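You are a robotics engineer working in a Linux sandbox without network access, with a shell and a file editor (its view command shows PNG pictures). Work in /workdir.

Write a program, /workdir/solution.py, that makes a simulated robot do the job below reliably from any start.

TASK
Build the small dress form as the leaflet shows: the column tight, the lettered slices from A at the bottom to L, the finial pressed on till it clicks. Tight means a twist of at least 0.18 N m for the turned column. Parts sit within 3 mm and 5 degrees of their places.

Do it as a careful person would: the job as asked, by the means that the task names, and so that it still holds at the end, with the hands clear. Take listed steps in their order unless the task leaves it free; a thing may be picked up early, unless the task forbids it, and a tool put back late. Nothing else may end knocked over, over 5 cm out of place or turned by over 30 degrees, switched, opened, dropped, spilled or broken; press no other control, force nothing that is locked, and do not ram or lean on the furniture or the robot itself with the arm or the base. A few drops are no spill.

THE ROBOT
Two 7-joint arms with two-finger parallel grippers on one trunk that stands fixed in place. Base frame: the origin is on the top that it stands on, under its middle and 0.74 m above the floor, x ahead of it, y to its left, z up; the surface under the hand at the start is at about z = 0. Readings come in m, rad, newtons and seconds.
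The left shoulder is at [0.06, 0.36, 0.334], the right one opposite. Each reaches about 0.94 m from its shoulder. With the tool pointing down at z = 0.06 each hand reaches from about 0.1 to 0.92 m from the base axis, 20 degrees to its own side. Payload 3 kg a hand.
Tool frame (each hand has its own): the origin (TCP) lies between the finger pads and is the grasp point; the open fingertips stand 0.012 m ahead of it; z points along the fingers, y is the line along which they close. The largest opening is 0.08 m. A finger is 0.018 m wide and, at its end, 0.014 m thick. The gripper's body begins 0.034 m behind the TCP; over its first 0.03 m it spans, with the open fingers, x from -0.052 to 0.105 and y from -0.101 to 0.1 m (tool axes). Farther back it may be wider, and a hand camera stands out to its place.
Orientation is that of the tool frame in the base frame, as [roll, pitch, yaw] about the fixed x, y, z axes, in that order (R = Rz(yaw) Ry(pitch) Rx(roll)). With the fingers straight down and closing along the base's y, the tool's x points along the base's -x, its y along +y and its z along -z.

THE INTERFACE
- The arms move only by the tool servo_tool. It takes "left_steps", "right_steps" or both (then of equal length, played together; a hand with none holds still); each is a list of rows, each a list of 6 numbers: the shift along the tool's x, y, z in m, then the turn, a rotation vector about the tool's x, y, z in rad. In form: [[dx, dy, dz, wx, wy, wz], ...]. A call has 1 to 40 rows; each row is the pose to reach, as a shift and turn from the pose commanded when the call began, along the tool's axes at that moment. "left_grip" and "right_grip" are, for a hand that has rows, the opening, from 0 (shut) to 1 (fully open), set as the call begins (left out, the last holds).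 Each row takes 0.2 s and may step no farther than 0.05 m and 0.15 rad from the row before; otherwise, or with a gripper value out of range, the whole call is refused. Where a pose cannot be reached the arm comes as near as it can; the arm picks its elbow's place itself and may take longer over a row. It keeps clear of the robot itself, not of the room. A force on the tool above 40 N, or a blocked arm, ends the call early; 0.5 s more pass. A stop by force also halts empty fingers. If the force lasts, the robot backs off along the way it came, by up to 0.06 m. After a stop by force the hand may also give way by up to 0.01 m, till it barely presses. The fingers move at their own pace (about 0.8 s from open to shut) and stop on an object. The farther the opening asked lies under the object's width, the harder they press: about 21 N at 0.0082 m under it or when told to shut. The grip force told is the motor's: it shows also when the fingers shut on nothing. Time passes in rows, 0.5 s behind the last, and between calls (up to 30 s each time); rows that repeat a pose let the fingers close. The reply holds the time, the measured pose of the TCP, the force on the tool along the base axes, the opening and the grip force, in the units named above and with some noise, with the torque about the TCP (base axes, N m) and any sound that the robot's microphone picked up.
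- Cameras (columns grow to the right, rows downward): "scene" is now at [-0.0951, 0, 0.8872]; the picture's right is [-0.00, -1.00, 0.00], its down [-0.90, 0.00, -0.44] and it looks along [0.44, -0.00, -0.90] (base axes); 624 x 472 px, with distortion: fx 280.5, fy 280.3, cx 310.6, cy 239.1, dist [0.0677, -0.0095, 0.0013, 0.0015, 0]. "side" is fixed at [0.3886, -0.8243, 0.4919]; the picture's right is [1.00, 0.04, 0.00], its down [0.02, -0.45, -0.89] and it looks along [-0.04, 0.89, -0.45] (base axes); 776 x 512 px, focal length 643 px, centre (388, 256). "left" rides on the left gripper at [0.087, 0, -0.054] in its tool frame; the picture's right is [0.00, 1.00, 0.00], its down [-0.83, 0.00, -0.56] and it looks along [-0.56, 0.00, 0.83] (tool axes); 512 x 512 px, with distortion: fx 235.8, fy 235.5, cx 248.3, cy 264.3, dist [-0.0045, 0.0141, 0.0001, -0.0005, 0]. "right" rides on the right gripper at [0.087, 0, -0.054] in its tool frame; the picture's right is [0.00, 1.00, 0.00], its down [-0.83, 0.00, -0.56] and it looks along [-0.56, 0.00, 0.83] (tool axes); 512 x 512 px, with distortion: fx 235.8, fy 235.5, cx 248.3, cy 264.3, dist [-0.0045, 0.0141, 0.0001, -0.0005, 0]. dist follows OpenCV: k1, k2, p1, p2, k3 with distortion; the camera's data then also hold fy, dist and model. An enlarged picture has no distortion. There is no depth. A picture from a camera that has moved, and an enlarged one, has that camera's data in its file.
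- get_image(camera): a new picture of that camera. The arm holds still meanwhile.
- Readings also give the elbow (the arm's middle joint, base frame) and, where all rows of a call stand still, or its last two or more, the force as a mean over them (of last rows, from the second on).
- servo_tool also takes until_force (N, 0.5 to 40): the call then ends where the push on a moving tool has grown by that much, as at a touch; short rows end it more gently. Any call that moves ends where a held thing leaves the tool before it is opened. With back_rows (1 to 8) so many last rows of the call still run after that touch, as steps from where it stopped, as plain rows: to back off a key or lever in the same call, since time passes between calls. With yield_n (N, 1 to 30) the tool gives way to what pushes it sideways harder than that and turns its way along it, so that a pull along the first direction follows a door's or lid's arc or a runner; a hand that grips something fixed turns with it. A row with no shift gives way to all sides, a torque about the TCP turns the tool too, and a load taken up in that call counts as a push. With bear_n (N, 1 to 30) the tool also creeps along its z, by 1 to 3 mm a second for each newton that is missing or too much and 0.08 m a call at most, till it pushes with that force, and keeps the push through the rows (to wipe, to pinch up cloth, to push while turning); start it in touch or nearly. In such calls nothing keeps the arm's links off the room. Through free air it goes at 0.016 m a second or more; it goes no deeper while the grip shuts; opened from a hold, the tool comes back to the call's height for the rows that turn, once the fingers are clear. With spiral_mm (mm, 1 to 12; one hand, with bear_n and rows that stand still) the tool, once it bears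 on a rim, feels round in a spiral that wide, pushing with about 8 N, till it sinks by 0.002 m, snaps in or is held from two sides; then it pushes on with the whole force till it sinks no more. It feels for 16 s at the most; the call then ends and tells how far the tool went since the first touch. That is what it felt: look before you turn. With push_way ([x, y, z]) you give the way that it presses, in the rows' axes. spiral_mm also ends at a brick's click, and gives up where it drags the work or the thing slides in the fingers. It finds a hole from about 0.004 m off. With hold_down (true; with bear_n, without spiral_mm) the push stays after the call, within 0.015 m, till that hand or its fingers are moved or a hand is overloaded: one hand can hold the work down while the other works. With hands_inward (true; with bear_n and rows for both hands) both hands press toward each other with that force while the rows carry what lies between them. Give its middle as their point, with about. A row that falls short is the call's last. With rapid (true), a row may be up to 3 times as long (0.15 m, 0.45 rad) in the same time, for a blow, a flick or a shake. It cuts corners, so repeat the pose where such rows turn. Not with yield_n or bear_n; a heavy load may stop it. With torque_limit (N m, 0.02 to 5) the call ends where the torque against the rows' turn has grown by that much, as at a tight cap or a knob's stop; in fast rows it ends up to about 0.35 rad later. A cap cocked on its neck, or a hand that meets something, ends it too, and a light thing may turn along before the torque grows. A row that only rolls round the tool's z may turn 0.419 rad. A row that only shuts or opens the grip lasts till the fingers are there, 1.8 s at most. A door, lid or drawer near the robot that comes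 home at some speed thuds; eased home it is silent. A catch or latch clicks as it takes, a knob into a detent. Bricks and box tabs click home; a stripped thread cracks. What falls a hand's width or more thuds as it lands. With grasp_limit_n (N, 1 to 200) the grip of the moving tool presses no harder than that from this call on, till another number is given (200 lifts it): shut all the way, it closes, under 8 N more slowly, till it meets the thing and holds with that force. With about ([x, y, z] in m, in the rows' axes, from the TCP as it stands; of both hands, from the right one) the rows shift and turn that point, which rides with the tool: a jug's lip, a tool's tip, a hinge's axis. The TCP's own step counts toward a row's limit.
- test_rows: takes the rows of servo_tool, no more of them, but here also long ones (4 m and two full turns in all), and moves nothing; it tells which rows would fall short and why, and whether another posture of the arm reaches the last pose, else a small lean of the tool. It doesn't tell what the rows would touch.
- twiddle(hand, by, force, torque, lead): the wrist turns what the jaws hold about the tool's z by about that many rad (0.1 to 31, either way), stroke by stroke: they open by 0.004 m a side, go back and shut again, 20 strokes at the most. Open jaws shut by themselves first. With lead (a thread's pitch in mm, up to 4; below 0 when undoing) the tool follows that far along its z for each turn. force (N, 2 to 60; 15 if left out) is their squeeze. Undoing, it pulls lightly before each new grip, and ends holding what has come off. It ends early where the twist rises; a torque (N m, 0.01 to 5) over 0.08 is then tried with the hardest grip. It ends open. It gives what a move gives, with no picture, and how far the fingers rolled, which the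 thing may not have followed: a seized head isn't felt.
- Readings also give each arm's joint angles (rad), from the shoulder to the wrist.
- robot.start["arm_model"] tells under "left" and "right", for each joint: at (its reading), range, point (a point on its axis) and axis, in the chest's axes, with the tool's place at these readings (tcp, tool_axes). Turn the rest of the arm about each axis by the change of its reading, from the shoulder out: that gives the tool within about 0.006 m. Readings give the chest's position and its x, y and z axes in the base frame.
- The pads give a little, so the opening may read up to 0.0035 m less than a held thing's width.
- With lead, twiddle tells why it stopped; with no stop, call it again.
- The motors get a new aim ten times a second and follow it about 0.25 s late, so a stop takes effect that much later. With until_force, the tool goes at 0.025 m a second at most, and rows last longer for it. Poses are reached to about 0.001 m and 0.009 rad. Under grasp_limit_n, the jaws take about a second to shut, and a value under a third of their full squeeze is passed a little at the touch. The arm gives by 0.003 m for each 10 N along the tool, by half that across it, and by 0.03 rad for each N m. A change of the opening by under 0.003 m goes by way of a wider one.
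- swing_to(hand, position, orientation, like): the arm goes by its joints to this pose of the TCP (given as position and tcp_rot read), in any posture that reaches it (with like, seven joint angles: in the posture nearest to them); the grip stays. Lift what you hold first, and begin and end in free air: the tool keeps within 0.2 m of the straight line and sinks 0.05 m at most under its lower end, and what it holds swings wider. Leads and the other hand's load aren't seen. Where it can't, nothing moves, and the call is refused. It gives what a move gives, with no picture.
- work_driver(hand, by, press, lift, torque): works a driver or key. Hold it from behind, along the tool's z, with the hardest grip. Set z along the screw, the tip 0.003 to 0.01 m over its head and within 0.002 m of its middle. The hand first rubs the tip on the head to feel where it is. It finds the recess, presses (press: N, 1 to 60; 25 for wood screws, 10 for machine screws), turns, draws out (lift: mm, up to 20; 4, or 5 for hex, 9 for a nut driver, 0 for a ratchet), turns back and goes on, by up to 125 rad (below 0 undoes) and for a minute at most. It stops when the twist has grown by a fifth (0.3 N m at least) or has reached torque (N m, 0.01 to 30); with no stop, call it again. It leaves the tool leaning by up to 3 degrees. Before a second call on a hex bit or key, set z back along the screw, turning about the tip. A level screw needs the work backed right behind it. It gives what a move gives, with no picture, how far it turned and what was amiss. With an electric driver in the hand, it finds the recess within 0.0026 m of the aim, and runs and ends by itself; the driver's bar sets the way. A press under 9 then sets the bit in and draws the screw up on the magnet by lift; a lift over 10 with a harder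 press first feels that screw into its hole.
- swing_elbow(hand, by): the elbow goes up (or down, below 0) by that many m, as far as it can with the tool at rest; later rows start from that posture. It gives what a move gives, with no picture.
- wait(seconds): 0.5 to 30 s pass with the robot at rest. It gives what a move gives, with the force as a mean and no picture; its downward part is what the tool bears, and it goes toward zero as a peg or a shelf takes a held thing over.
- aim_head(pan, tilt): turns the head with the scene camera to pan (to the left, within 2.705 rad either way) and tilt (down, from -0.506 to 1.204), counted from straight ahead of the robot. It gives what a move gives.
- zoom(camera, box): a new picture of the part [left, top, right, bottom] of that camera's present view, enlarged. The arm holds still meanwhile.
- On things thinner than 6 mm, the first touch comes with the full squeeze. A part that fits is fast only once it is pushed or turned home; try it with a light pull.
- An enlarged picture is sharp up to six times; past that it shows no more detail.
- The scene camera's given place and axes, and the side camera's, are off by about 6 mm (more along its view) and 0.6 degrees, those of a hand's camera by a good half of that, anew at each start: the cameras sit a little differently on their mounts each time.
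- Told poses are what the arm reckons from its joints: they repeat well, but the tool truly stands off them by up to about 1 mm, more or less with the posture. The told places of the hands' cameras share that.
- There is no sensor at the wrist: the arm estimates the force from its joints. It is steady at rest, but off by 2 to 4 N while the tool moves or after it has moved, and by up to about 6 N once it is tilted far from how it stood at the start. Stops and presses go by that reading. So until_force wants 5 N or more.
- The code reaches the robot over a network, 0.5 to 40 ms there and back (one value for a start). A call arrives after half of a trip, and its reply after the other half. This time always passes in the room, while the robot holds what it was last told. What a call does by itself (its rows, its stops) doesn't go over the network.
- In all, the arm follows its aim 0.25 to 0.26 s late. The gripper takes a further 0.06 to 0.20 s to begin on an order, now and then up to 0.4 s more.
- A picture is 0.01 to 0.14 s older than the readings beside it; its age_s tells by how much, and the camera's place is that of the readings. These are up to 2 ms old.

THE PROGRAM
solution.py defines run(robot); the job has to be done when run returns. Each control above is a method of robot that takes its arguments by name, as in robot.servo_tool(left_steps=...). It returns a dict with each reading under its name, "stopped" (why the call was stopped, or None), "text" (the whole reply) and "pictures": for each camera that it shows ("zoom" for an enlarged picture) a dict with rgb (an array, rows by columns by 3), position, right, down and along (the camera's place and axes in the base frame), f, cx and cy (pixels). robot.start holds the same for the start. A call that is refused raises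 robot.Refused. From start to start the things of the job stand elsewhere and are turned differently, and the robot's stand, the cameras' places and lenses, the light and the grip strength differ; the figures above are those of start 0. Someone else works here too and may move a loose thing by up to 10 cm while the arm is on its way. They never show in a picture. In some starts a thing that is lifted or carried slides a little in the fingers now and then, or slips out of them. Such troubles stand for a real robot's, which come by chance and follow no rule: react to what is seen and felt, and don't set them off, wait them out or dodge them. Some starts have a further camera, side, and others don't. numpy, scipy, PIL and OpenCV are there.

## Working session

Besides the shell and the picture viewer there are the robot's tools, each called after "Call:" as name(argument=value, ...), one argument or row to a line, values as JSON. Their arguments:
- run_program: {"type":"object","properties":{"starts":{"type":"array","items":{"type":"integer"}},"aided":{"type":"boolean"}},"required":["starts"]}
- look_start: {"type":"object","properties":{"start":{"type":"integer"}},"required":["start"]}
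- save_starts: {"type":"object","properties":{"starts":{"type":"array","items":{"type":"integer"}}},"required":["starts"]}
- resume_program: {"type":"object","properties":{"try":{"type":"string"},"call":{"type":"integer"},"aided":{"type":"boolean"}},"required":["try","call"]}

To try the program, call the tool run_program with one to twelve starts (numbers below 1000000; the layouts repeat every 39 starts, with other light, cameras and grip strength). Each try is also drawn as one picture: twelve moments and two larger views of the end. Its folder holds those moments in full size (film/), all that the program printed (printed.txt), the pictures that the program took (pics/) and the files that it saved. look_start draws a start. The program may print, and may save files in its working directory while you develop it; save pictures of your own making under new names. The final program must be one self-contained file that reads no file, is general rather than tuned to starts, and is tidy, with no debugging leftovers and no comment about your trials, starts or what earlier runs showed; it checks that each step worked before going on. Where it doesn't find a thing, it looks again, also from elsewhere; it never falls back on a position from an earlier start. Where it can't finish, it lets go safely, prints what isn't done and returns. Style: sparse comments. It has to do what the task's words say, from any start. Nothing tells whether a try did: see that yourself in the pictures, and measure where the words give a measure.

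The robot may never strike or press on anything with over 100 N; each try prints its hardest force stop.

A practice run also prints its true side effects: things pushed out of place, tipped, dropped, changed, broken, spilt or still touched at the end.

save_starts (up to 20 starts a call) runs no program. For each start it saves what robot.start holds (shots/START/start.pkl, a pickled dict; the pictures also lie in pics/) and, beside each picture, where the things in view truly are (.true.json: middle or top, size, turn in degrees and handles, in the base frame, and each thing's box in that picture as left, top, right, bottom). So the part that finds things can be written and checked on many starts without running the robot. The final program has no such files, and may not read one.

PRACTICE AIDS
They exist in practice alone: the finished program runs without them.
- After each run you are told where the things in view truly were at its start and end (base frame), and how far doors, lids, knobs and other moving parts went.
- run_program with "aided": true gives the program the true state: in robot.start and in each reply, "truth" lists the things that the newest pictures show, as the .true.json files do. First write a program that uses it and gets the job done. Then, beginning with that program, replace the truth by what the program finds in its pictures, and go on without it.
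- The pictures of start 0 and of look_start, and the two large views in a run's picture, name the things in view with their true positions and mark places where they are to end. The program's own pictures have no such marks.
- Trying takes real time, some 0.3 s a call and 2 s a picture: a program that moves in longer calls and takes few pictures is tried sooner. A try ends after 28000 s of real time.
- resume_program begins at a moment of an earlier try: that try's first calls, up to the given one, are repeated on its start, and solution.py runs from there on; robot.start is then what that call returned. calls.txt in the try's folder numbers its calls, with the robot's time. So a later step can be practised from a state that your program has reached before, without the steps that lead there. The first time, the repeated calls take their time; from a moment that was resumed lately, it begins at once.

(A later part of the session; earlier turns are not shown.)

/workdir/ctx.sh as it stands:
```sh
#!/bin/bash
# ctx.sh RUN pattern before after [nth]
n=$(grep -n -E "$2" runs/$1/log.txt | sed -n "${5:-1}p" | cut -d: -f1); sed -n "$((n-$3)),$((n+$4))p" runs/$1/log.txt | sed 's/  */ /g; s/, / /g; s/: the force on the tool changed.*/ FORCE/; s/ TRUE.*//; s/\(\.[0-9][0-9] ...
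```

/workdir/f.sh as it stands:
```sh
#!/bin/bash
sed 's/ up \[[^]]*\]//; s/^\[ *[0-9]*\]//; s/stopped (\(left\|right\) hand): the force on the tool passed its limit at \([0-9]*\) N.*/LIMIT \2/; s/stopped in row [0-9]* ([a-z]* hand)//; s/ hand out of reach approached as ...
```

Call:
run_program(
  starts=[27,29,55,62,63,65,71,72,73,74,75,77],
)

```text
start 27: the program ran to its end; ended at 668 s after 534 calls; force stops 0; side effects: none; picture: runs/030_start27/film.png
truly, at the start (base frame, m): form foot middle [0.39, -0.132, 0.022], turned -84.0 degrees; column collar middle [0.322, 0.135, 0.005], turned 45.0 degrees; hip plate middle [0.496, -0.118, 0.011], turned -93.0 degrees; form slice middle [0.411, 0.036, 0.01], turned 59.0 degrees; form slice middle [0.265, -0.421, 0.01], turned -76.0 degrees; form slice middle [0.109, 0.153, 0.01], turned 101.0 degrees; form slice middle [0.379, -0.249, 0.01], turned -23.0 degrees; form slice middle [0.478, 0.291, 0.01], turned -86.0 degrees; form slice middle [0.5, -0.354, 0.01], turned 41.0 degrees; form slice middle [0.5, 0.003, 0.01], turned 100.0 degrees; form slice middle [0.241, -0.271, 0.01], turned 19.0 degrees; form slice middle [0.439, 0.174, 0.01], turned 96.0 degrees; form slice middle [0.387, -0.374, 0.01], turned -62.0 degrees; form slice middle [0.26, 0.044, 0.01], turned -9.0 degrees; form slice middle [0.516, -0.267, 0.011], turned -85.0 degrees; form neck middle [0.201, -0.048, 0.019], turned 114.0 degrees
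truly, at the end (base frame, m): form foot middle [0.39, -0.133, 0.022], turned -84.0 degrees; column collar middle [0.39, -0.133, 0.027], turned 18.0 degrees; hip plate middle [0.39, -0.134, 0.092], turned 180.0 degrees; form slice middle [0.391, -0.135, 0.106], turned 180.0 degrees; form slice middle [0.391, -0.135, 0.119], turned 180.0 degrees; form slice middle [0.391, -0.134, 0.132], turned 179.0 degrees; form slice middle [0.391, -0.134, 0.145], turned 179.0 degrees; form slice middle [0.391, -0.132, 0.158], turned 179.0 degrees; form slice middle [0.391, -0.131, 0.171], turned 179.0 degrees; form slice middle [0.39, -0.131, 0.184], turned 179.0 degrees; form slice middle [0.39, -0.13, 0.197], turned 179.0 degrees; form slice middle [0.39, -0.128, 0.21], turned 179.0 degrees; form slice middle [0.391, -0.131, 0.223], turned 179.0 degrees; form slice middle [0.391, -0.133, 0.236], turned 179.0 degrees; form slice middle [0.391, -0.134, 0.25], turned 179.0 degrees; form neck middle [0.391, -0.133, 0.271], turned 137.0 degrees
T: A has moved or fallen
The dress form is built.
real 882 cpu 48

start 29: the program ran to its end; ended at 707 s after 598 calls; force stops 0; side effects: none; picture: runs/030_start29/film.png
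truly, at the start (base frame, m): form foot middle [0.368, -0.069, 0.022], turned -71.0 degrees; column collar middle [0.192, -0.049, 0.005], turned 39.0 degrees; hip plate middle [0.487, -0.042, 0.011], turned -96.0 degrees; form slice middle [0.348, 0.078, 0.01], turned -57.0 degrees; form slice middle [0.261, -0.401, 0.01], turned 42.0 degrees; form slice middle [0.171, 0.228, 0.01], turned -128.0 degrees; form slice middle [0.417, -0.205, 0.01], turned -100.0 degrees; form slice middle [0.577, 0.21, 0.01], turned -1.0 degrees; form slice middle [0.454, -0.345, 0.01], turned -16.0 degrees; form slice middle [0.445, 0.066, 0.01], turned -177.0 degrees; form slice middle [0.287, -0.265, 0.01], turned -81.0 degrees; form slice middle [0.417, 0.231, 0.01], turned -25.0 degrees; form slice middle [0.375, -0.323, 0.01], turned -87.0 degrees; form slice middle [0.206, 0.031, 0.01], turned 17.0 degrees; form slice middle [0.485, -0.167, 0.011], turned -101.0 degrees; form neck middle [0.293, 0.244, 0.019], turned -52.0 degrees
truly, at the end (base frame, m): form foot middle [0.367, -0.069, 0.022], turned -70.0 degrees; column collar middle [0.368, -0.069, 0.027], turned 17.0 degrees; hip plate middle [0.368, -0.07, 0.092], turned -157.0 degrees; form slice middle [0.368, -0.07, 0.106], turned -157.0 degrees; form slice middle [0.369, -0.071, 0.119], turned -157.0 degrees; form slice middle [0.368, -0.07, 0.132], turned -157.0 degrees; form slice middle [0.368, -0.069, 0.145], turned -157.0 degrees; form slice middle [0.367, -0.068, 0.158], turned -157.0 degrees; form slice middle [0.367, -0.067, 0.171], turned -157.0 degrees; form slice middle [0.367, -0.067, 0.184], turned -157.0 degrees; form slice middle [0.366, -0.066, 0.197], turned -157.0 degrees; form slice middle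 [0.366, -0.064, 0.21], turned -157.0 degrees; form slice middle [0.367, -0.066, 0.223], turned -157.0 degrees; form slice middle [0.368, -0.069, 0.236], turned -157.0 degrees; form slice middle [0.368, -0.07, 0.25], turned -157.0 degrees; form neck middle [0.368, -0.068, 0.271], turned -70.0 degrees
T: hip has moved or fallen
T: B cannot be made out in the fingers
T: I has moved or fallen
The dress form is built.
real 955 cpu 45

start 55: the program ran to its end; ended at 620 s after 560 calls; force stops 0; side effects: none; picture: runs/030_start55/film.png
truly, at the start (base frame, m): form foot middle [0.348, -0.1, 0.022], turned -88.0 degrees; column collar middle [0.201, -0.08, 0.005], turned -177.0 degrees; hip plate middle [0.478, -0.16, 0.011], turned -104.0 degrees; form slice middle [0.373, 0.029, 0.01], turned -34.0 degrees; form slice middle [0.282, -0.497, 0.01], turned 121.0 degrees; form slice middle [0.171, 0.111, 0.01], turned 161.0 degrees; form slice middle [0.389, -0.222, 0.01], turned -95.0 degrees; form slice middle [0.439, 0.141, 0.01], turned -76.0 degrees; form slice middle [0.547, -0.433, 0.01], turned 93.0 degrees; form slice middle [0.467, 0.005, 0.01], turned -80.0 degrees; form slice middle [0.268, -0.258, 0.01], turned 127.0 degrees; form slice middle [0.336, 0.16, 0.01], turned -4.0 degrees; form slice middle [0.339, -0.362, 0.01], turned -98.0 degrees; form slice middle [0.148, -0.015, 0.01], turned -17.0 degrees; form slice middle [0.417, -0.327, 0.011], turned -57.0 degrees; form neck middle [0.612, 0.139, 0.019], turned -19.0 degrees
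truly, at the end (base frame, m): form foot middle [0.347, -0.101, 0.022], turned -72.0 degrees; column collar middle [0.347, -0.101, 0.027], turned -179.0 degrees; hip plate middle [0.347, -0.102, 0.092], turned -158.0 degrees; form slice middle [0.347, -0.102, 0.106], turned -158.0 degrees; form slice middle [0.347, -0.103, 0.119], turned -158.0 degrees; form slice middle [0.347, -0.102, 0.132], turned -159.0 degrees; form slice middle [0.347, -0.101, 0.145], turned -159.0 degrees; form slice middle [0.347, -0.1, 0.158], turned -158.0 degrees; form slice middle [0.347, -0.099, 0.171], turned -158.0 degrees; form slice middle [0.347, -0.099, 0.184], turned -158.0 degrees; form slice middle [0.346, -0.098, 0.197], turned -158.0 degrees; form slice middle [0.346, -0.096, 0.21], turned -159.0 degrees; form slice middle [0.347, -0.098, 0.223], turned -159.0 degrees; form slice middle [0.347, -0.101, 0.236], turned -159.0 degrees; form slice middle [0.347, -0.101, 0.25], turned -159.0 degrees; form neck middle [0.347, -0.1, 0.271], turned -156.0 degrees
The dress form is built.
real 867 cpu 42

start 62: the program crashed; ended at 368 s after 300 calls; force stops 0; side effects: none; picture: runs/030_start62/film.png
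truly, at the start (base frame, m): form foot middle [0.377, -0.063, 0.022], turned -90.0 degrees; column collar middle [0.263, -0.04, 0.005], turned 162.0 degrees; hip plate middle [0.482, -0.015, 0.011], turned -88.0 degrees; form slice middle [0.384, 0.089, 0.01], turned 115.0 degrees; form slice middle [0.281, -0.403, 0.01], turned -74.0 degrees; form slice middle [0.147, 0.234, 0.01], turned 118.0 degrees; form slice middle [0.331, -0.211, 0.01], turned 107.0 degrees; form slice middle [0.484, 0.194, 0.01], turned 20.0 degrees; form slice middle [0.517, -0.359, 0.01], turned 170.0 degrees; form slice middle [0.476, 0.079, 0.01], turned -89.0 degrees; form slice middle [0.236, -0.269, 0.01], turned -61.0 degrees; form slice middle [0.346, 0.231, 0.01], turned 120.0 degrees; form slice middle [0.386, -0.345, 0.01], turned 73.0 degrees; form slice middle [0.165, 0.0, 0.01], turned 171.0 degrees; form slice middle [0.443, -0.224, 0.011], turned -10.0 degrees; form neck middle [0.139, 0.105, 0.019], turned 57.0 degrees
truly, at the end (base frame, m): form foot middle [0.377, -0.063, 0.022], turned -90.0 degrees; column collar middle [0.377, -0.064, 0.027], turned 171.0 degrees; hip plate middle [0.378, -0.062, 0.092], turned -45.0 degrees; form slice middle [0.378, -0.062, 0.106], turned -45.0 degrees; form slice middle [0.379, -0.061, 0.119], turned -45.0 degrees; form slice middle [0.379, -0.062, 0.132], turned -45.0 degrees; form slice middle [0.378, -0.063, 0.145], turned -45.0 degrees; form slice middle [0.377, -0.064, 0.158], turned -45.0 degrees; form slice middle [0.516, -0.364, 0.01], turned 167.0 degrees; form slice middle [0.476, 0.079, 0.01], turned -89.0 degrees; form slice middle [0.236, -0.269, 0.01], turned -61.0 degrees; form slice middle [0.346, 0.231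, 0.01], turned 120.0 degrees; form slice middle [0.386, -0.345, 0.01], turned 73.0 degrees; form slice middle [0.165, 0.0, 0.01], turned 171.0 degrees; form slice middle [0.443, -0.224, 0.011], turned -10.0 degrees; form neck middle [0.139, 0.105, 0.019], turned 57.0 degrees
T: the left hand was stopped on its way
Not done: F, G, H, I, J, K, L, neck, ring, finial
Traceback (most recent call last):
  File "solution.py", line 1999, in run
    builder.assemble()
    ~~~~~~~~~~~~~~~~^^
  File "solution.py", line 1971, in assemble
    self.step(name)
    ~~~~~~~~~^^^^^^
  File "solution.py", line 1953, in step
    plan, place = self.plan(name), self.loose[name][:3, 3]
                  ~~~~~~~~~^^^^^^
  File "solution.py", line 1488, in plan
    place = self.loose[name][:3, 3]
            ~~~~~~~~~~^^^^^^
KeyError: 'F'

start 63: the program ran to its end; ended at 583 s after 515 calls; force stops 0; side effects: none; picture: runs/030_start63/film.png
truly, at the start (base frame, m): form foot middle [0.22, 0.037, 0.022], turned -173.0 degrees; column collar middle [0.501, -0.02, 0.005], turned -115.0 degrees; hip plate middle [0.409, 0.064, 0.011], turned -34.0 degrees; form slice middle [0.397, 0.19, 0.01], turned 147.0 degrees; form slice middle [0.17, -0.189, 0.01], turned -163.0 degrees; form slice middle [0.233, 0.397, 0.01], turned -87.0 degrees; form slice middle [0.432, -0.117, 0.01], turned -97.0 degrees; form slice middle [0.455, 0.336, 0.01], turned -98.0 degrees; form slice middle [0.484, -0.262, 0.01], turned 30.0 degrees; form slice middle [0.491, 0.186, 0.01], turned -96.0 degrees; form slice middle [0.156, -0.085, 0.01], turned -86.0 degrees; form slice middle [0.347, 0.336, 0.01], turned -27.0 degrees; form slice middle [0.339, -0.235, 0.01], turned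 -107.0 degrees; form slice middle [0.271, 0.189, 0.01], turned 48.0 degrees; form slice middle [0.502, -0.104, 0.011], turned 106.0 degrees; form neck middle [0.312, 0.435, 0.019], turned 86.0 degrees
truly, at the end (base frame, m): form foot middle [0.22, 0.037, 0.022], turned -173.0 degrees; column collar middle [0.22, 0.037, 0.027], turned -63.0 degrees; hip plate middle [0.221, 0.039, 0.092], turned -21.0 degrees; form slice middle [0.22, 0.038, 0.106], turned -21.0 degrees; form slice middle [0.221, 0.039, 0.119], turned -21.0 degrees; form slice middle [0.221, 0.038, 0.132], turned -22.0 degrees; form slice middle [0.221, 0.037, 0.145], turned -22.0 degrees; form slice middle [0.221, 0.036, 0.158], turned -21.0 degrees; form slice middle [0.221, 0.036, 0.171], turned -22.0 degrees; form slice middle [0.221, 0.036, 0.184], turned -22.0 degrees; form slice middle [0.22, 0.035, 0.197], turned -22.0 degrees; form slice middle [0.219, 0.033, 0.21], turned -22.0 degrees; form slice middle [0.22, 0.036, 0.223], turned -22.0 degrees; form slice middle [0.22, 0.038, 0.236], turned -22.0 degrees; form slice middle [0.221, 0.039, 0.25], turned -22.0 degrees; form neck middle [0.221, 0.037, 0.271], turned 49.0 degrees
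T: C has moved or fallen
The dress form is built.
real 846 cpu 45

start 65: the program ran to its end; ended at 682 s after 583 calls; force stops 0; side effects: none; picture: runs/030_start65/film.png
truly, at the start (base frame, m): form foot middle [0.369, -0.017, 0.022], turned -83.0 degrees; column collar middle [0.259, 0.072, 0.005], turned -85.0 degrees; hip plate middle [0.484, -0.017, 0.011], turned 86.0 degrees; form slice middle [0.352, 0.103, 0.01], turned 12.0 degrees; form slice middle [0.255, -0.376, 0.01], turned -58.0 degrees; form slice middle [0.108, 0.193, 0.01], turned -119.0 degrees; form slice middle [0.409, -0.187, 0.01], turned -126.0 degrees; form slice middle [0.425, 0.212, 0.01], turned 145.0 degrees; form slice middle [0.471, -0.316, 0.01], turned 110.0 degrees; form slice middle [0.49, 0.099, 0.01], turned -80.0 degrees; form slice middle [0.282, -0.2, 0.01], turned -93.0 degrees; form slice middle [0.22, 0.226, 0.01], turned 140.0 degrees; form slice middle [0.363, -0.35, 0.01], turned -169.0 degrees; form slice middle [0.187, 0.008, 0.01], turned 86.0 degrees; form slice middle [0.498, -0.144, 0.011], turned 100.0 degrees; form neck middle [0.302, 0.32, 0.019], turned 71.0 degrees
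truly, at the end (base frame, m): form foot middle [0.369, -0.018, 0.022], turned -75.0 degrees; column collar middle [0.369, -0.019, 0.027], turned -89.0 degrees; hip plate middle [0.369, -0.02, 0.092], turned 180.0 degrees; form slice middle [0.369, -0.02, 0.106], turned 180.0 degrees; form slice middle [0.369, -0.021, 0.119], turned 180.0 degrees; form slice middle [0.369, -0.021, 0.132], turned 180.0 degrees; form slice middle [0.369, -0.02, 0.145], turned -180.0 degrees; form slice middle [0.369, -0.018, 0.158], turned 180.0 degrees; form slice middle [0.369, -0.018, 0.171], turned 180.0 degrees; form slice middle [0.37, -0.018, 0.184], turned 180.0 degrees; form slice middle [0.37, -0.017, 0.197], turned 180.0 degrees; form slice middle [0.369, -0.014, 0.21], turned 180.0 degrees; form slice middle [0.369, -0.017, 0.223], turned 180.0 degrees; form slice middle [0.369, -0.02, 0.236], turned 179.0 degrees; form slice middle [0.369, -0.02, 0.25], turned 179.0 degrees; form neck middle [0.369, -0.019, 0.271], turned 57.0 degrees
The dress form is built.
real 907 cpu 48

start 71: the program ran to its end; ended at 590 s after 507 calls; force stops 0; side effects: none; picture: runs/030_start71/film.png
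truly, at the start (base frame, m): form foot middle [0.38, -0.029, 0.022], turned -81.0 degrees; column collar middle [0.095, -0.155, 0.005], turned -7.0 degrees; hip plate middle [0.494, -0.01, 0.011], turned -94.0 degrees; form slice middle [0.465, 0.095, 0.01], turned -170.0 degrees; form slice middle [0.261, -0.26, 0.01], turned 10.0 degrees; form slice middle [0.08, 0.141, 0.01], turned -179.0 degrees; form slice middle [0.399, -0.183, 0.01], turned 69.0 degrees; form slice middle [0.37, 0.299, 0.01], turned 163.0 degrees; form slice middle [0.534, -0.312, 0.01], turned 122.0 degrees; form slice middle [0.477, 0.197, 0.01], turned -68.0 degrees; form slice middle [0.299, -0.156, 0.01], turned -6.0 degrees; form slice middle [0.338, 0.192, 0.01], turned 132.0 degrees; form slice middle [0.386, -0.288, 0.01], turned 89.0 degrees; form slice middle [0.212, 0.099, 0.01], turned 140.0 degrees; form slice middle [0.493, -0.171, 0.011], turned 39.0 degrees; form neck middle [0.284, 0.384, 0.019], turned 83.0 degrees
truly, at the end (base frame, m): form foot middle [0.38, -0.03, 0.022], turned -80.0 degrees; hip plate middle [0.381, -0.031, 0.092], turned -157.0 degrees; form slice middle [0.381, -0.032, 0.106], turned -157.0 degrees; form slice middle [0.382, -0.033, 0.119], turned -157.0 degrees; form slice middle [0.381, -0.032, 0.132], turned -157.0 degrees; form slice middle [0.381, -0.031, 0.145], turned -157.0 degrees; form slice middle [0.38, -0.03, 0.158], turned -157.0 degrees; form slice middle [0.38, -0.03, 0.171], turned -157.0 degrees; form slice middle [0.38, -0.029, 0.184], turned -157.0 degrees; form slice middle [0.38, -0.028, 0.197], turned -157.0 degrees; form slice middle [0.379, -0.026, 0.21], turned -157.0 degrees; form slice middle [0.379, -0.029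, 0.223], turned -156.0 degrees; form slice middle [0.38, -0.031, 0.236], turned -156.0 degrees; form slice middle [0.381, -0.032, 0.25], turned -156.0 degrees; form neck middle [0.381, -0.03, 0.271], turned 35.0 degrees; neck disc middle [0.381, -0.03, 0.276], turned -14.0 degrees
T: H has moved or fallen
The dress form is built.
real 842 cpu 41

start 72: the program ran to its end; ended at 650 s after 542 calls; force stops 0; side effects: none; picture: runs/030_start72/film.png
truly, at the start (base frame, m): form foot middle [0.415, -0.109, 0.022], turned -79.0 degrees; column collar middle [0.402, 0.243, 0.005], turned -77.0 degrees; hip plate middle [0.258, -0.101, 0.011], turned 53.0 degrees; form slice middle [0.348, 0.037, 0.01], turned -99.0 degrees; form slice middle [0.216, -0.429, 0.01], turned 167.0 degrees; form slice middle [0.164, 0.109, 0.01], turned 125.0 degrees; form slice middle [0.332, -0.258, 0.01], turned -152.0 degrees; form slice middle [0.494, 0.099, 0.01], turned -106.0 degrees; form slice middle [0.486, -0.36, 0.01], turned -110.0 degrees; form slice middle [0.474, 0.007, 0.01], turned 172.0 degrees; form slice middle [0.178, -0.303, 0.01], turned 165.0 degrees; form slice middle [0.382, 0.162, 0.01], turned 72.0 degrees; form slice middle [0.317, -0.362, 0.01], turned -79.0 degrees; form slice middle [0.186, 0.0, 0.01], turned 3.0 degrees; form slice middle [0.442, -0.269, 0.011], turned -56.0 degrees; form neck middle [0.295, 0.152, 0.019], turned 50.0 degrees
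truly, at the end (base frame, m): form foot middle [0.416, -0.109, 0.022], turned -77.0 degrees; column collar middle [0.416, -0.11, 0.027], turned -102.0 degrees; hip plate middle [0.415, -0.108, 0.092], turned 23.0 degrees; form slice middle [0.416, -0.107, 0.106], turned 23.0 degrees; form slice middle [0.415, -0.107, 0.119], turned 23.0 degrees; form slice middle [0.416, -0.108, 0.132], turned 23.0 degrees; form slice middle [0.417, -0.109, 0.145], turned 23.0 degrees; form slice middle [0.417, -0.109, 0.158], turned 23.0 degrees; form slice middle [0.418, -0.11, 0.171], turned 23.0 degrees; form slice middle [0.418, -0.111, 0.184], turned 23.0 degrees; form slice middle [0.419, -0.111, 0.197], turned 23.0 degrees; form slice middle [0.42, -0.114, 0.21], turned 23.0 degrees; form slice middle [0.418, -0.112, 0.223], turned 22.0 degrees; form slice middle [0.418, -0.109, 0.236], turned 22.0 degrees; form slice middle [0.417, -0.108, 0.25], turned 22.0 degrees; form neck middle [0.418, -0.109, 0.271], turned 24.0 degrees
T: something is in the way of the fingers at B
The dress form is built.
real 904 cpu 47

start 73: the program ran to its end; ended at 658 s after 562 calls; force stops 0; side effects: none; picture: runs/030_start73/film.png
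truly, at the start (base frame, m): form foot middle [0.336, 0.031, 0.022], turned -95.0 degrees; column collar middle [0.279, 0.176, 0.005], turned 104.0 degrees; hip plate middle [0.469, 0.111, 0.011], turned -86.0 degrees; form slice middle [0.353, 0.153, 0.01], turned -90.0 degrees; form slice middle [0.173, -0.251, 0.01], turned -28.0 degrees; form slice middle [0.28, 0.321, 0.01], turned 64.0 degrees; form slice middle [0.372, -0.109, 0.01], turned -17.0 degrees; form slice middle [0.472, 0.34, 0.01], turned -133.0 degrees; form slice middle [0.521, -0.273, 0.01], turned -64.0 degrees; form slice middle [0.473, 0.202, 0.01], turned 170.0 degrees; form slice middle [0.249, -0.13, 0.01], turned -167.0 degrees; form slice middle [0.37, 0.296, 0.01], turned -96.0 degrees; form slice middle [0.288, -0.223, 0.01], turned -97.0 degrees; form slice middle [0.174, 0.243, 0.01], turned 51.0 degrees; form slice middle [0.468, -0.007, 0.011], turned 58.0 degrees; form neck middle [0.144, 0.06, 0.019], turned 103.0 degrees
truly, at the end (base frame, m): form foot middle [0.336, 0.032, 0.022], turned -95.0 degrees; column collar middle [0.336, 0.031, 0.027], turned 52.0 degrees; hip plate middle [0.336, 0.03, 0.092], turned -157.0 degrees; form slice middle [0.336, 0.03, 0.106], turned -157.0 degrees; form slice middle [0.337, 0.029, 0.119], turned -157.0 degrees; form slice middle [0.337, 0.029, 0.132], turned -157.0 degrees; form slice middle [0.336, 0.03, 0.145], turned -157.0 degrees; form slice middle [0.335, 0.032, 0.158], turned -157.0 degrees; form slice middle [0.335, 0.032, 0.171], turned -158.0 degrees; form slice middle [0.336, 0.032, 0.184], turned -158.0 degrees; form slice middle [0.335, 0.033, 0.197], turned -158.0 degrees; form slice middle [0.335, 0.035, 0.21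], turned -158.0 degrees; form slice middle [0.336, 0.033, 0.223], turned -158.0 degrees; form slice middle [0.336, 0.03, 0.236], turned -158.0 degrees; form slice middle [0.337, 0.029, 0.25], turned -158.0 degrees; form neck middle [0.336, 0.031, 0.271], turned 131.0 degrees
The dress form is built.
real 892 cpu 46

start 74: the program ran to its end; ended at 641 s after 513 calls; force stops 0; side effects: none; picture: runs/030_start74/film.png
truly, at the start (base frame, m): form foot middle [0.381, -0.059, 0.022], turned -94.0 degrees; column collar middle [0.165, -0.015, 0.005], turned 22.0 degrees; hip plate middle [0.499, -0.086, 0.011], turned -86.0 degrees; form slice middle [0.342, 0.076, 0.01], turned -65.0 degrees; form slice middle [0.096, -0.179, 0.01], turned 39.0 degrees; form slice middle [0.254, 0.289, 0.01], turned -48.0 degrees; form slice middle [0.384, -0.194, 0.01], turned -81.0 degrees; form slice middle [0.554, 0.241, 0.01], turned 30.0 degrees; form slice middle [0.403, -0.363, 0.01], turned 122.0 degrees; form slice middle [0.461, 0.101, 0.01], turned 169.0 degrees; form slice middle [0.253, -0.194, 0.01], turned -102.0 degrees; form slice middle [0.442, 0.236, 0.01], turned -169.0 degrees; form slice middle [0.303, -0.288, 0.01], turned -5.0 degrees; form slice middle [0.221, 0.09, 0.01], turned -101.0 degrees; form slice middle [0.506, -0.213, 0.011], turned 74.0 degrees; form neck middle [0.233, -0.018, 0.019], turned 71.0 degrees
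truly, at the end (base frame, m): form foot middle [0.381, -0.058, 0.022], turned -92.0 degrees; column collar middle [0.381, -0.058, 0.027], turned -3.0 degrees; hip plate middle [0.382, -0.059, 0.092], turned -158.0 degrees; form slice middle [0.382, -0.059, 0.106], turned -158.0 degrees; form slice middle [0.382, -0.06, 0.119], turned -158.0 degrees; form slice middle [0.382, -0.059, 0.132], turned -158.0 degrees; form slice middle [0.382, -0.059, 0.145], turned -159.0 degrees; form slice middle [0.382, -0.057, 0.158], turned -159.0 degrees; form slice middle [0.382, -0.057, 0.171], turned -159.0 degrees; form slice middle [0.382, -0.056, 0.184], turned -159.0 degrees; form slice middle [0.382, -0.056, 0.197], turned -159.0 degrees; form slice middle [0.381, -0.053, 0.21], turned -159.0 degrees; form slice middle [0.382, -0.055, 0.223], turned -159.0 degrees; form slice middle [0.383, -0.058, 0.236], turned -159.0 degrees; form slice middle [0.383, -0.059, 0.25], turned -159.0 degrees; form neck middle [0.383, -0.057, 0.271], turned 52.0 degrees
T: no hand can get at finial
T: no hand can get at finial
T: no hand can get at finial
T: no hand can get at finial
T: no hand can get at finial
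T: no hand can get at finial
T: no hand can get at finial
T: no hand can get at finial
T: no hand can get at finial
T: no hand can get at finial
T: no hand can get at finial
T: no hand can get at finial
T: no hand can get at finial
T: no hand can get at finial
T: no hand can get at finial
Stopped: no hand can get at finial.
Not done: finial
real 902 cpu 102

start 75: the program ran to its end; ended at 592 s after 492 calls; force stops 0; side effects: none; picture: runs/030_start75/film.png
truly, at the start (base frame, m): form foot middle [0.378, 0.039, 0.022], turned 146.0 degrees; column collar middle [0.259, 0.27, 0.005], turned 22.0 degrees; hip plate middle [0.146, -0.004, 0.011], turned 169.0 degrees; form slice middle [0.347, 0.194, 0.01], turned -1.0 degrees; form slice middle [0.199, -0.216, 0.01], turned 53.0 degrees; form slice middle [0.178, 0.284, 0.01], turned 65.0 degrees; form slice middle [0.391, -0.13, 0.01], turned -87.0 degrees; form slice middle [0.466, 0.284, 0.01], turned 162.0 degrees; form slice middle [0.56, -0.213, 0.01], turned -92.0 degrees; form slice middle [0.477, 0.189, 0.01], turned -109.0 degrees; form slice middle [0.253, -0.099, 0.01], turned -66.0 degrees; form slice middle [0.345, 0.303, 0.01], turned -117.0 degrees; form slice middle [0.324, -0.249, 0.01], turned -10.0 degrees; form slice middle [0.178, 0.109, 0.01], turned 14.0 degrees; form slice middle [0.469, -0.131, 0.011], turned 54.0 degrees; form neck middle [0.339, 0.461, 0.019], turned 83.0 degrees
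truly, at the end (base frame, m): form foot middle [0.377, 0.039, 0.022], turned 152.0 degrees; column collar middle [0.377, 0.04, 0.027], turned -15.0 degrees; hip plate middle [0.377, 0.038, 0.092], turned 157.0 degrees; form slice middle [0.377, 0.038, 0.106], turned 157.0 degrees; form slice middle [0.376, 0.037, 0.119], turned 157.0 degrees; form slice middle [0.377, 0.038, 0.132], turned 157.0 degrees; form slice middle [0.377, 0.039, 0.145], turned 157.0 degrees; form slice middle [0.378, 0.04, 0.158], turned 157.0 degrees; form slice middle [0.378, 0.041, 0.171], turned 157.0 degrees; form slice middle [0.379, 0.041, 0.184], turned 157.0 degrees; form slice middle [0.379, 0.041, 0.197], turned 157.0 degrees; form slice middle [0.38, 0.043, 0.21], turned 157.0 degrees; form slice middle [0.379, 0.041, 0.223], turned 157.0 degrees; form slice middle [0.377, 0.038, 0.236], turned 157.0 degrees; form slice middle [0.377, 0.038, 0.25], turned 157.0 degrees; form neck middle [0.377, 0.039, 0.271], turned 39.0 degrees
The dress form is built.
real 832 cpu 41

start 77: the program ran to its end; ended at 688 s after 569 calls; force stops 0; side effects: none; picture: runs/030_start77/film.png
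truly, at the start (base frame, m): form foot middle [0.369, 0.03, 0.022], turned 74.0 degrees; column collar middle [0.143, -0.044, 0.005], turned -22.0 degrees; hip plate middle [0.493, 0.025, 0.011], turned -103.0 degrees; form slice middle [0.367, 0.189, 0.01], turned -93.0 degrees; form slice middle [0.135, -0.21, 0.01], turned 22.0 degrees; form slice middle [0.208, 0.277, 0.01], turned 83.0 degrees; form slice middle [0.375, -0.115, 0.01], turned -146.0 degrees; form slice middle [0.552, 0.381, 0.01], turned -157.0 degrees; form slice middle [0.41, -0.251, 0.01], turned 159.0 degrees; form slice middle [0.48, 0.189, 0.01], turned -138.0 degrees; form slice middle [0.237, -0.112, 0.01], turned -91.0 degrees; form slice middle [0.352, 0.328, 0.01], turned 178.0 degrees; form slice middle [0.31, -0.211, 0.01], turned 160.0 degrees; form slice middle [0.229, 0.115, 0.01], turned -58.0 degrees; form slice middle [0.468, -0.119, 0.011], turned -103.0 degrees; form neck middle [0.334, 0.432, 0.019], turned 110.0 degrees
truly, at the end (base frame, m): form foot middle [0.369, 0.03, 0.022], turned 73.0 degrees; column collar middle [0.369, 0.03, 0.027], turned -53.0 degrees; hip plate middle [0.369, 0.028, 0.092], turned -179.0 degrees; form slice middle [0.369, 0.028, 0.106], turned -179.0 degrees; form slice middle [0.369, 0.027, 0.119], turned -179.0 degrees; form slice middle [0.369, 0.028, 0.132], turned -180.0 degrees; form slice middle [0.369, 0.029, 0.145], turned -180.0 degrees; form slice middle [0.369, 0.03, 0.158], turned 180.0 degrees; form slice middle [0.369, 0.03, 0.171], turned 180.0 degrees; form slice middle [0.369, 0.03, 0.184], turned 180.0 degrees; form slice middle [0.369, 0.031, 0.197], turned 180.0 degrees; form slice middle [0.369, 0.033, 0.21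], turned 180.0 degrees; form slice middle [0.369, 0.031, 0.223], turned 179.0 degrees; form slice middle [0.369, 0.027, 0.236], turned 179.0 degrees; form slice middle [0.369, 0.027, 0.25], turned 179.0 degrees; form neck middle [0.37, 0.028, 0.271], turned 72.0 degrees
T: hip has moved or fallen
T: the left hand was stopped on its way
T: it found no way there; nothing moved
T: it found no way there; nothing moved
The dress form is built.
real 955 cpu 58
```

```bash
cd /workdir && W=200 ./ctx.sh 030_start62 "TROUBLE" 22 12; echo ------; W=200 ./ctx.sh 030_start77 "was stopped on" 16 14
```

```text
 344.3 l swing [414.6 -102.5 226.7] yaw -0.79 gap 42.7 F [1.0 0.7 -1.2] M [0.89 0.22 0.02 2.06 -0.01 0.85 0.14]
 345.0 l [415.7 -101.7 206.0] yaw -0.79 gap 42.7 F [0.6 1.5 -0.1] M [0.89 0.25 0.02 2.07 -0.01 0.80 0.14]
 measure 49 D 0.72 [377.0 -62.5 134.7] yaw -45.5 moved [-1.0 0.2 -0.1 -2.3 5.1 -1.3] 
 measure 50 E 0.64 [416.7 -101.6 192.3] yaw -45.3 moved [-0.3 0.0 0.0 0.7 2.3 0.8] 
 346.5 l [375.4 -62.9 172.0] yaw -0.79 gap 42.7 F [1.6 1.5 -0.6] M [0.89 0.18 0.03 2.29 -0.01 0.66 0.15]
 347.2 l [376.3 -62.8 170.5] yaw -0.79 gap 42.7 F [2.1 1.3 1.2] M [0.89 0.18 0.03 2.29 -0.01 0.66 0.15]
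 348.7 l [376.6 -63.1 161.8] yaw -0.79 gap 42.7 F [0.4 2.4 5.1] M [0.89 0.20 0.03 2.29 -0.01 0.64 0.15]
 LEFT E 0.5 of 6.7 rise -0.1 [0.8 0.2 0.5 1.7 0.3 3.4]
 350.1 l [376.5 -63.1 161.8] yaw -0.79 gap 58.7 F [1.2 -0.3 -1.3] M [0.89 0.20 0.03 2.29 -0.01 0.64 0.15]
 351.0 l [376.2 -63.1 192.6] yaw -0.79 gap 58.7 F [0.7 1.3 -2.2] M [0.88 0.14 0.04 2.28 -0.01 0.71 0.15]
 measure 51 E 0.68 [377.9 -63.2 148.0] yaw -45.1 moved [1.1 0.2 -0.1 1.8 3.8 6.3] 
 STEP F t 351.0
 PLAN F right 0.4 grip 0 lean 0.0 use 2 [377.0 -62.5 160.8] yaw -45.5
 352.4 r [420.2 -534.1 403.8] yaw -0.45 gap 53.1 F [0.9 0.9 0.9] M [-0.43 -0.49 -0.01 2.38 -0.00 1.25 0.00]
 354.5 r swing [515.4 -358.8 53.5] yaw -0.17 gap 53.1 F [-0.2 1.1 0.4] M [0.00 0.33 0.0 2.52 0.00 0.29 0.17]
 measure 52 F 0.67 [516.5 -360.5 -0.2] yaw 170.4 moved [-0.9 -0.0 0.0 0.3 0.9 3.7] 
 355.4 r [517.4 -359.4 37.6] yaw -0.17 gap 53.1 F [0.8 1.2 0.0] M [0.00 0.38 0.0 2.50 0.00 0.25 0.17]
 356.9 r [516.9 -359.2 13.9] yaw -0.17 gap 53.1 F [0.9 2.2 0.0] M [0.0 0.45 0.00 2.48 0.00 0.19 0.16]
 measure 53 F 0.63 [516.6 -360.4 -0.1] yaw 170.6 moved [-0.1 -0.1 0.1 -0.3 -0.8 2.9] 
 358.7 r [516.2 -359.2 13.7] yaw -0.17 gap 38.5 F [1.3 2.3 0.5] M [0.0 0.45 0.00 2.49 0.0 0.19 0.16]
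 359.8 r [516.2 -359.3 43.8] yaw -0.17 gap 34.6 F [1.6 1.6 0.3] M [0.0 0.36 0.00 2.51 0.00 0.26 0.16]
 361.0 l swing [389.2 -50.8 198.4] yaw -0.76 gap 58.7 F [1.7 0.0 -0.8] M [0.86 0.12 0.03 2.28 -0.01 0.72 0.15] stopped (right hand): the held thing left the tool; the commanded pose is now the measure
 TROUBLE Trouble the left hand was stopped on its way
 361.9 l [388.2 -51.6 267.8] yaw -0.76 gap 58.7 F [1.0 0.3 -1.3] M [0.85 0.01 0.04 2.22 -0.00 0.89 0.14]
 363.7 r [515.4 -358.9 263.6] yaw -0.17 gap 0.0 F [1.7 1.2 0.5] M [0.00 -0.18 0.00 2.47 0.00 0.85 0.16]
 STEP F t 363.7
 366.6 l swing [419.9 534.1 404.1] yaw 0.45 gap 58.7 F [0.9 1.6 -2.0] M [-0.43 -0.50 -0.01 2.38 -0.00 1.25 0.00]
 368.2 r swing [420.2 -534.6 404.1] yaw -0.45 gap 0.0 F [1.4 0.4 0.1] M [-0.43 -0.49 -0.01 2.38 -0.00 1.25 0.00]
------
 589.9 r [367.8 29.7 311.2] yaw -2.37 gap 25.5 F [3.1 -2.4 -2.8] M [0.81 0.10 0.07 1.95 0.04 1.47 -3.03]
 590.6 r [368.8 28.6 310.0] yaw -2.38 gap 25.5 F [2.1 -1.6 -1.2] M [0.81 0.10 0.06 1.95 0.04 1.47 -3.03]
 591.3 r [367.8 29.6 310.9] yaw -2.37 gap 25.5 F [1.2 -1.7 -0.9] M [0.81 0.10 0.07 1.95 0.04 1.47 -3.03]
 594.3 r [368.9 29.2 289.5] yaw -2.38 gap 25.5 F [2.1 -1.9 1.7] M [0.81 0.12 0.07 1.98 0.03 1.42 -3.03]  FORCE
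 LEFT ring -0.1 of 18.0 rise 1.6 [0.6 -0.6 -0.1 3.1 0.7 -2.5]
 595.2 r [367.6 29.3 289.3] yaw -2.38 gap 41.5 F [1.9 -1.2 0.4] M [0.81 0.12 0.07 1.98 0.03 1.42 -3.03]
 596.1 r [368.2 29.3 309.4] yaw -2.37 gap 41.5 F [1.6 -2.7 1.6] M [0.80 0.10 0.07 1.95 0.03 1.47 -3.03]
 measure 103 ring 0.74 [369.0 29.3 272.7] yaw 89.1 moved [0.6 -0.7 0.0 3.2 3.6 -0.0] 
 STEP finial t 596.1
 PLAN finial left 10.2 grip 4.4 lean 0.93 use 1 [345.0 -160.1 0.0] yaw 135.0
 599.6 l [420.4 533.4 404.0] yaw 0.45 gap 30.6 F [-0.2 -0.9 -0.9] M [-0.43 -0.49 -0.01 2.38 -0.00 1.25 0.00]
 600.4 r [367.9 28.6 329.2] yaw -2.37 gap 41.5 F [1.3 -2.9 1.0] M [0.80 0.08 0.08 1.92 0.04 1.51 -3.03]
 605.2 r swing [460.2 -360.1 403.7] yaw 0.00 gap 41.5 F [1.3 -2.6 -1.0] M [-0.00 -0.49 0.00 2.38 0.00 1.25 -0.00]
 607.9 l swing [389.8 215.9 404.1] yaw -1.79 gap 30.6 F [0.0 -0.8 0.1] M [0.42 -0.89 -0.03 2.77 0.03 0.83 -1.37]
 611.6 l swing [316.1 -339.3 125.2] yaw 2.18 gap 30.6 F [-0.8 -1.1 0.8] M [1.65 0.88 -0.40 1.85 0.37 -0.40 -2.97]
 612.7 l [329.6 -377.5 85.4] yaw 2.18 gap 30.6 F [-0.9 -2.2 0.1] M [1.63 1.06 -0.42 1.62 0.37 -0.32 -2.91] : the arm was blocked (arm near the robot's body); the commanded pose is now the measured one
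 TROUBLE Trouble the left hand was stopped on its way
 614.6 l [281.5 -247.0 227.4] yaw 2.19 gap 30.6 F [-0.6 -1.7 -0.4] M [1.90 0.46 -0.57 2.29 0.44 -0.41 -3.09]
 STEP finial t 614.6
 PLAN finial left 12.2 grip 4.4 lean 0.93 use 1 [345.0 -160.1 0.0] yaw 135.0
 617.7 l [281.3 -247.1 227.2] yaw 2.19 gap 30.6 F [-0.6 -1.7 -0.2] M [1.90 0.46 -0.57 2.29 0.44 -0.41 -3.09]
 619.4 r swing [447.2 -172.3 403.7] yaw 0.45 gap 41.5 F [2.2 -2.3 -1.5] M [0.43 -0.40 0.01 2.30 0.00 1.23 -0.00]
 621.2 l swing [326.4 -367.7 95.7] yaw 2.19 gap 30.6 F [-0.6 -1.7 -1.0] M [1.65 1.02 -0.43 1.69 0.33 -0.35 -2.89]
 622.1 l [340.4 -405.0 55.5] yaw 2.19 gap 30.6 F [-1.5 -1.2 0.7] M [1.62 1.22 -0.47 1.41 0.35 -0.26 -2.83]
 measure 104 finial 0.93 [341.3 -408.9 -0.7] yaw -9.7 moved [-1.4 -0.4 -0.2 -0.2 -0.1 -0.0] 
 622.9 l [339.0 -405.9 39.8] yaw 2.19 gap 30.6 F [-1.4 -1.7 0.4] M [1.62 1.27 -0.47 1.38 0.35 -0.27 -2.81]
 624.3 l [339.0 -405.0 24.5] yaw 2.19 gap 30.6 F [-1.6 -1.2 1.0] M [1.61 1.31 -0.48 1.35 0.35 -0.27 -2.80]
 measure 105 finial 0.8 [341.2 -409.3 0.0] yaw -9.7 moved [-0.1 -0.4 0.5 0.1 0.1 -0.0] 
 625.5 l [339.0 -405.1 24.6] yaw 2.19 gap 16.0 F [-1.4 -1.2 0.9] M [1.61 1.31 -0.48 1.35 0.35 -0.27 -2.80]
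 626.6 l [339.0 -405.8 54.2] yaw 2.19 gap 16.0 F [-1.0 -2.6 -0.8] M [1.62 1.22 -0.48 1.42 0.32 -0.27 -2.80]
 627.8 l [333.2 -390.3 93.8] yaw 2.19 gap 16.0 F [-1.0 -0.7 -0.4] M [1.64 1.08 -0.46 1.58 0.28 -0.29 -2.81]
```

```bash
cd /workdir && grep -E "STEP (finial|ring|collar)" runs/030_start74/log.txt | head -8; grep -h -i -E "hardest|leant" runs/030_*/log.txt | head -5
```

```text
[   73] STEP collar t 34.0
[  124] STEP collar t 69.6
[  779] STEP ring t 564.5
[  806] STEP finial t 585.5
[  823] STEP finial t 598.9
[  831] STEP finial t 606.7
[  834] STEP finial t 606.7
[  838] STEP finial t 606.7
```

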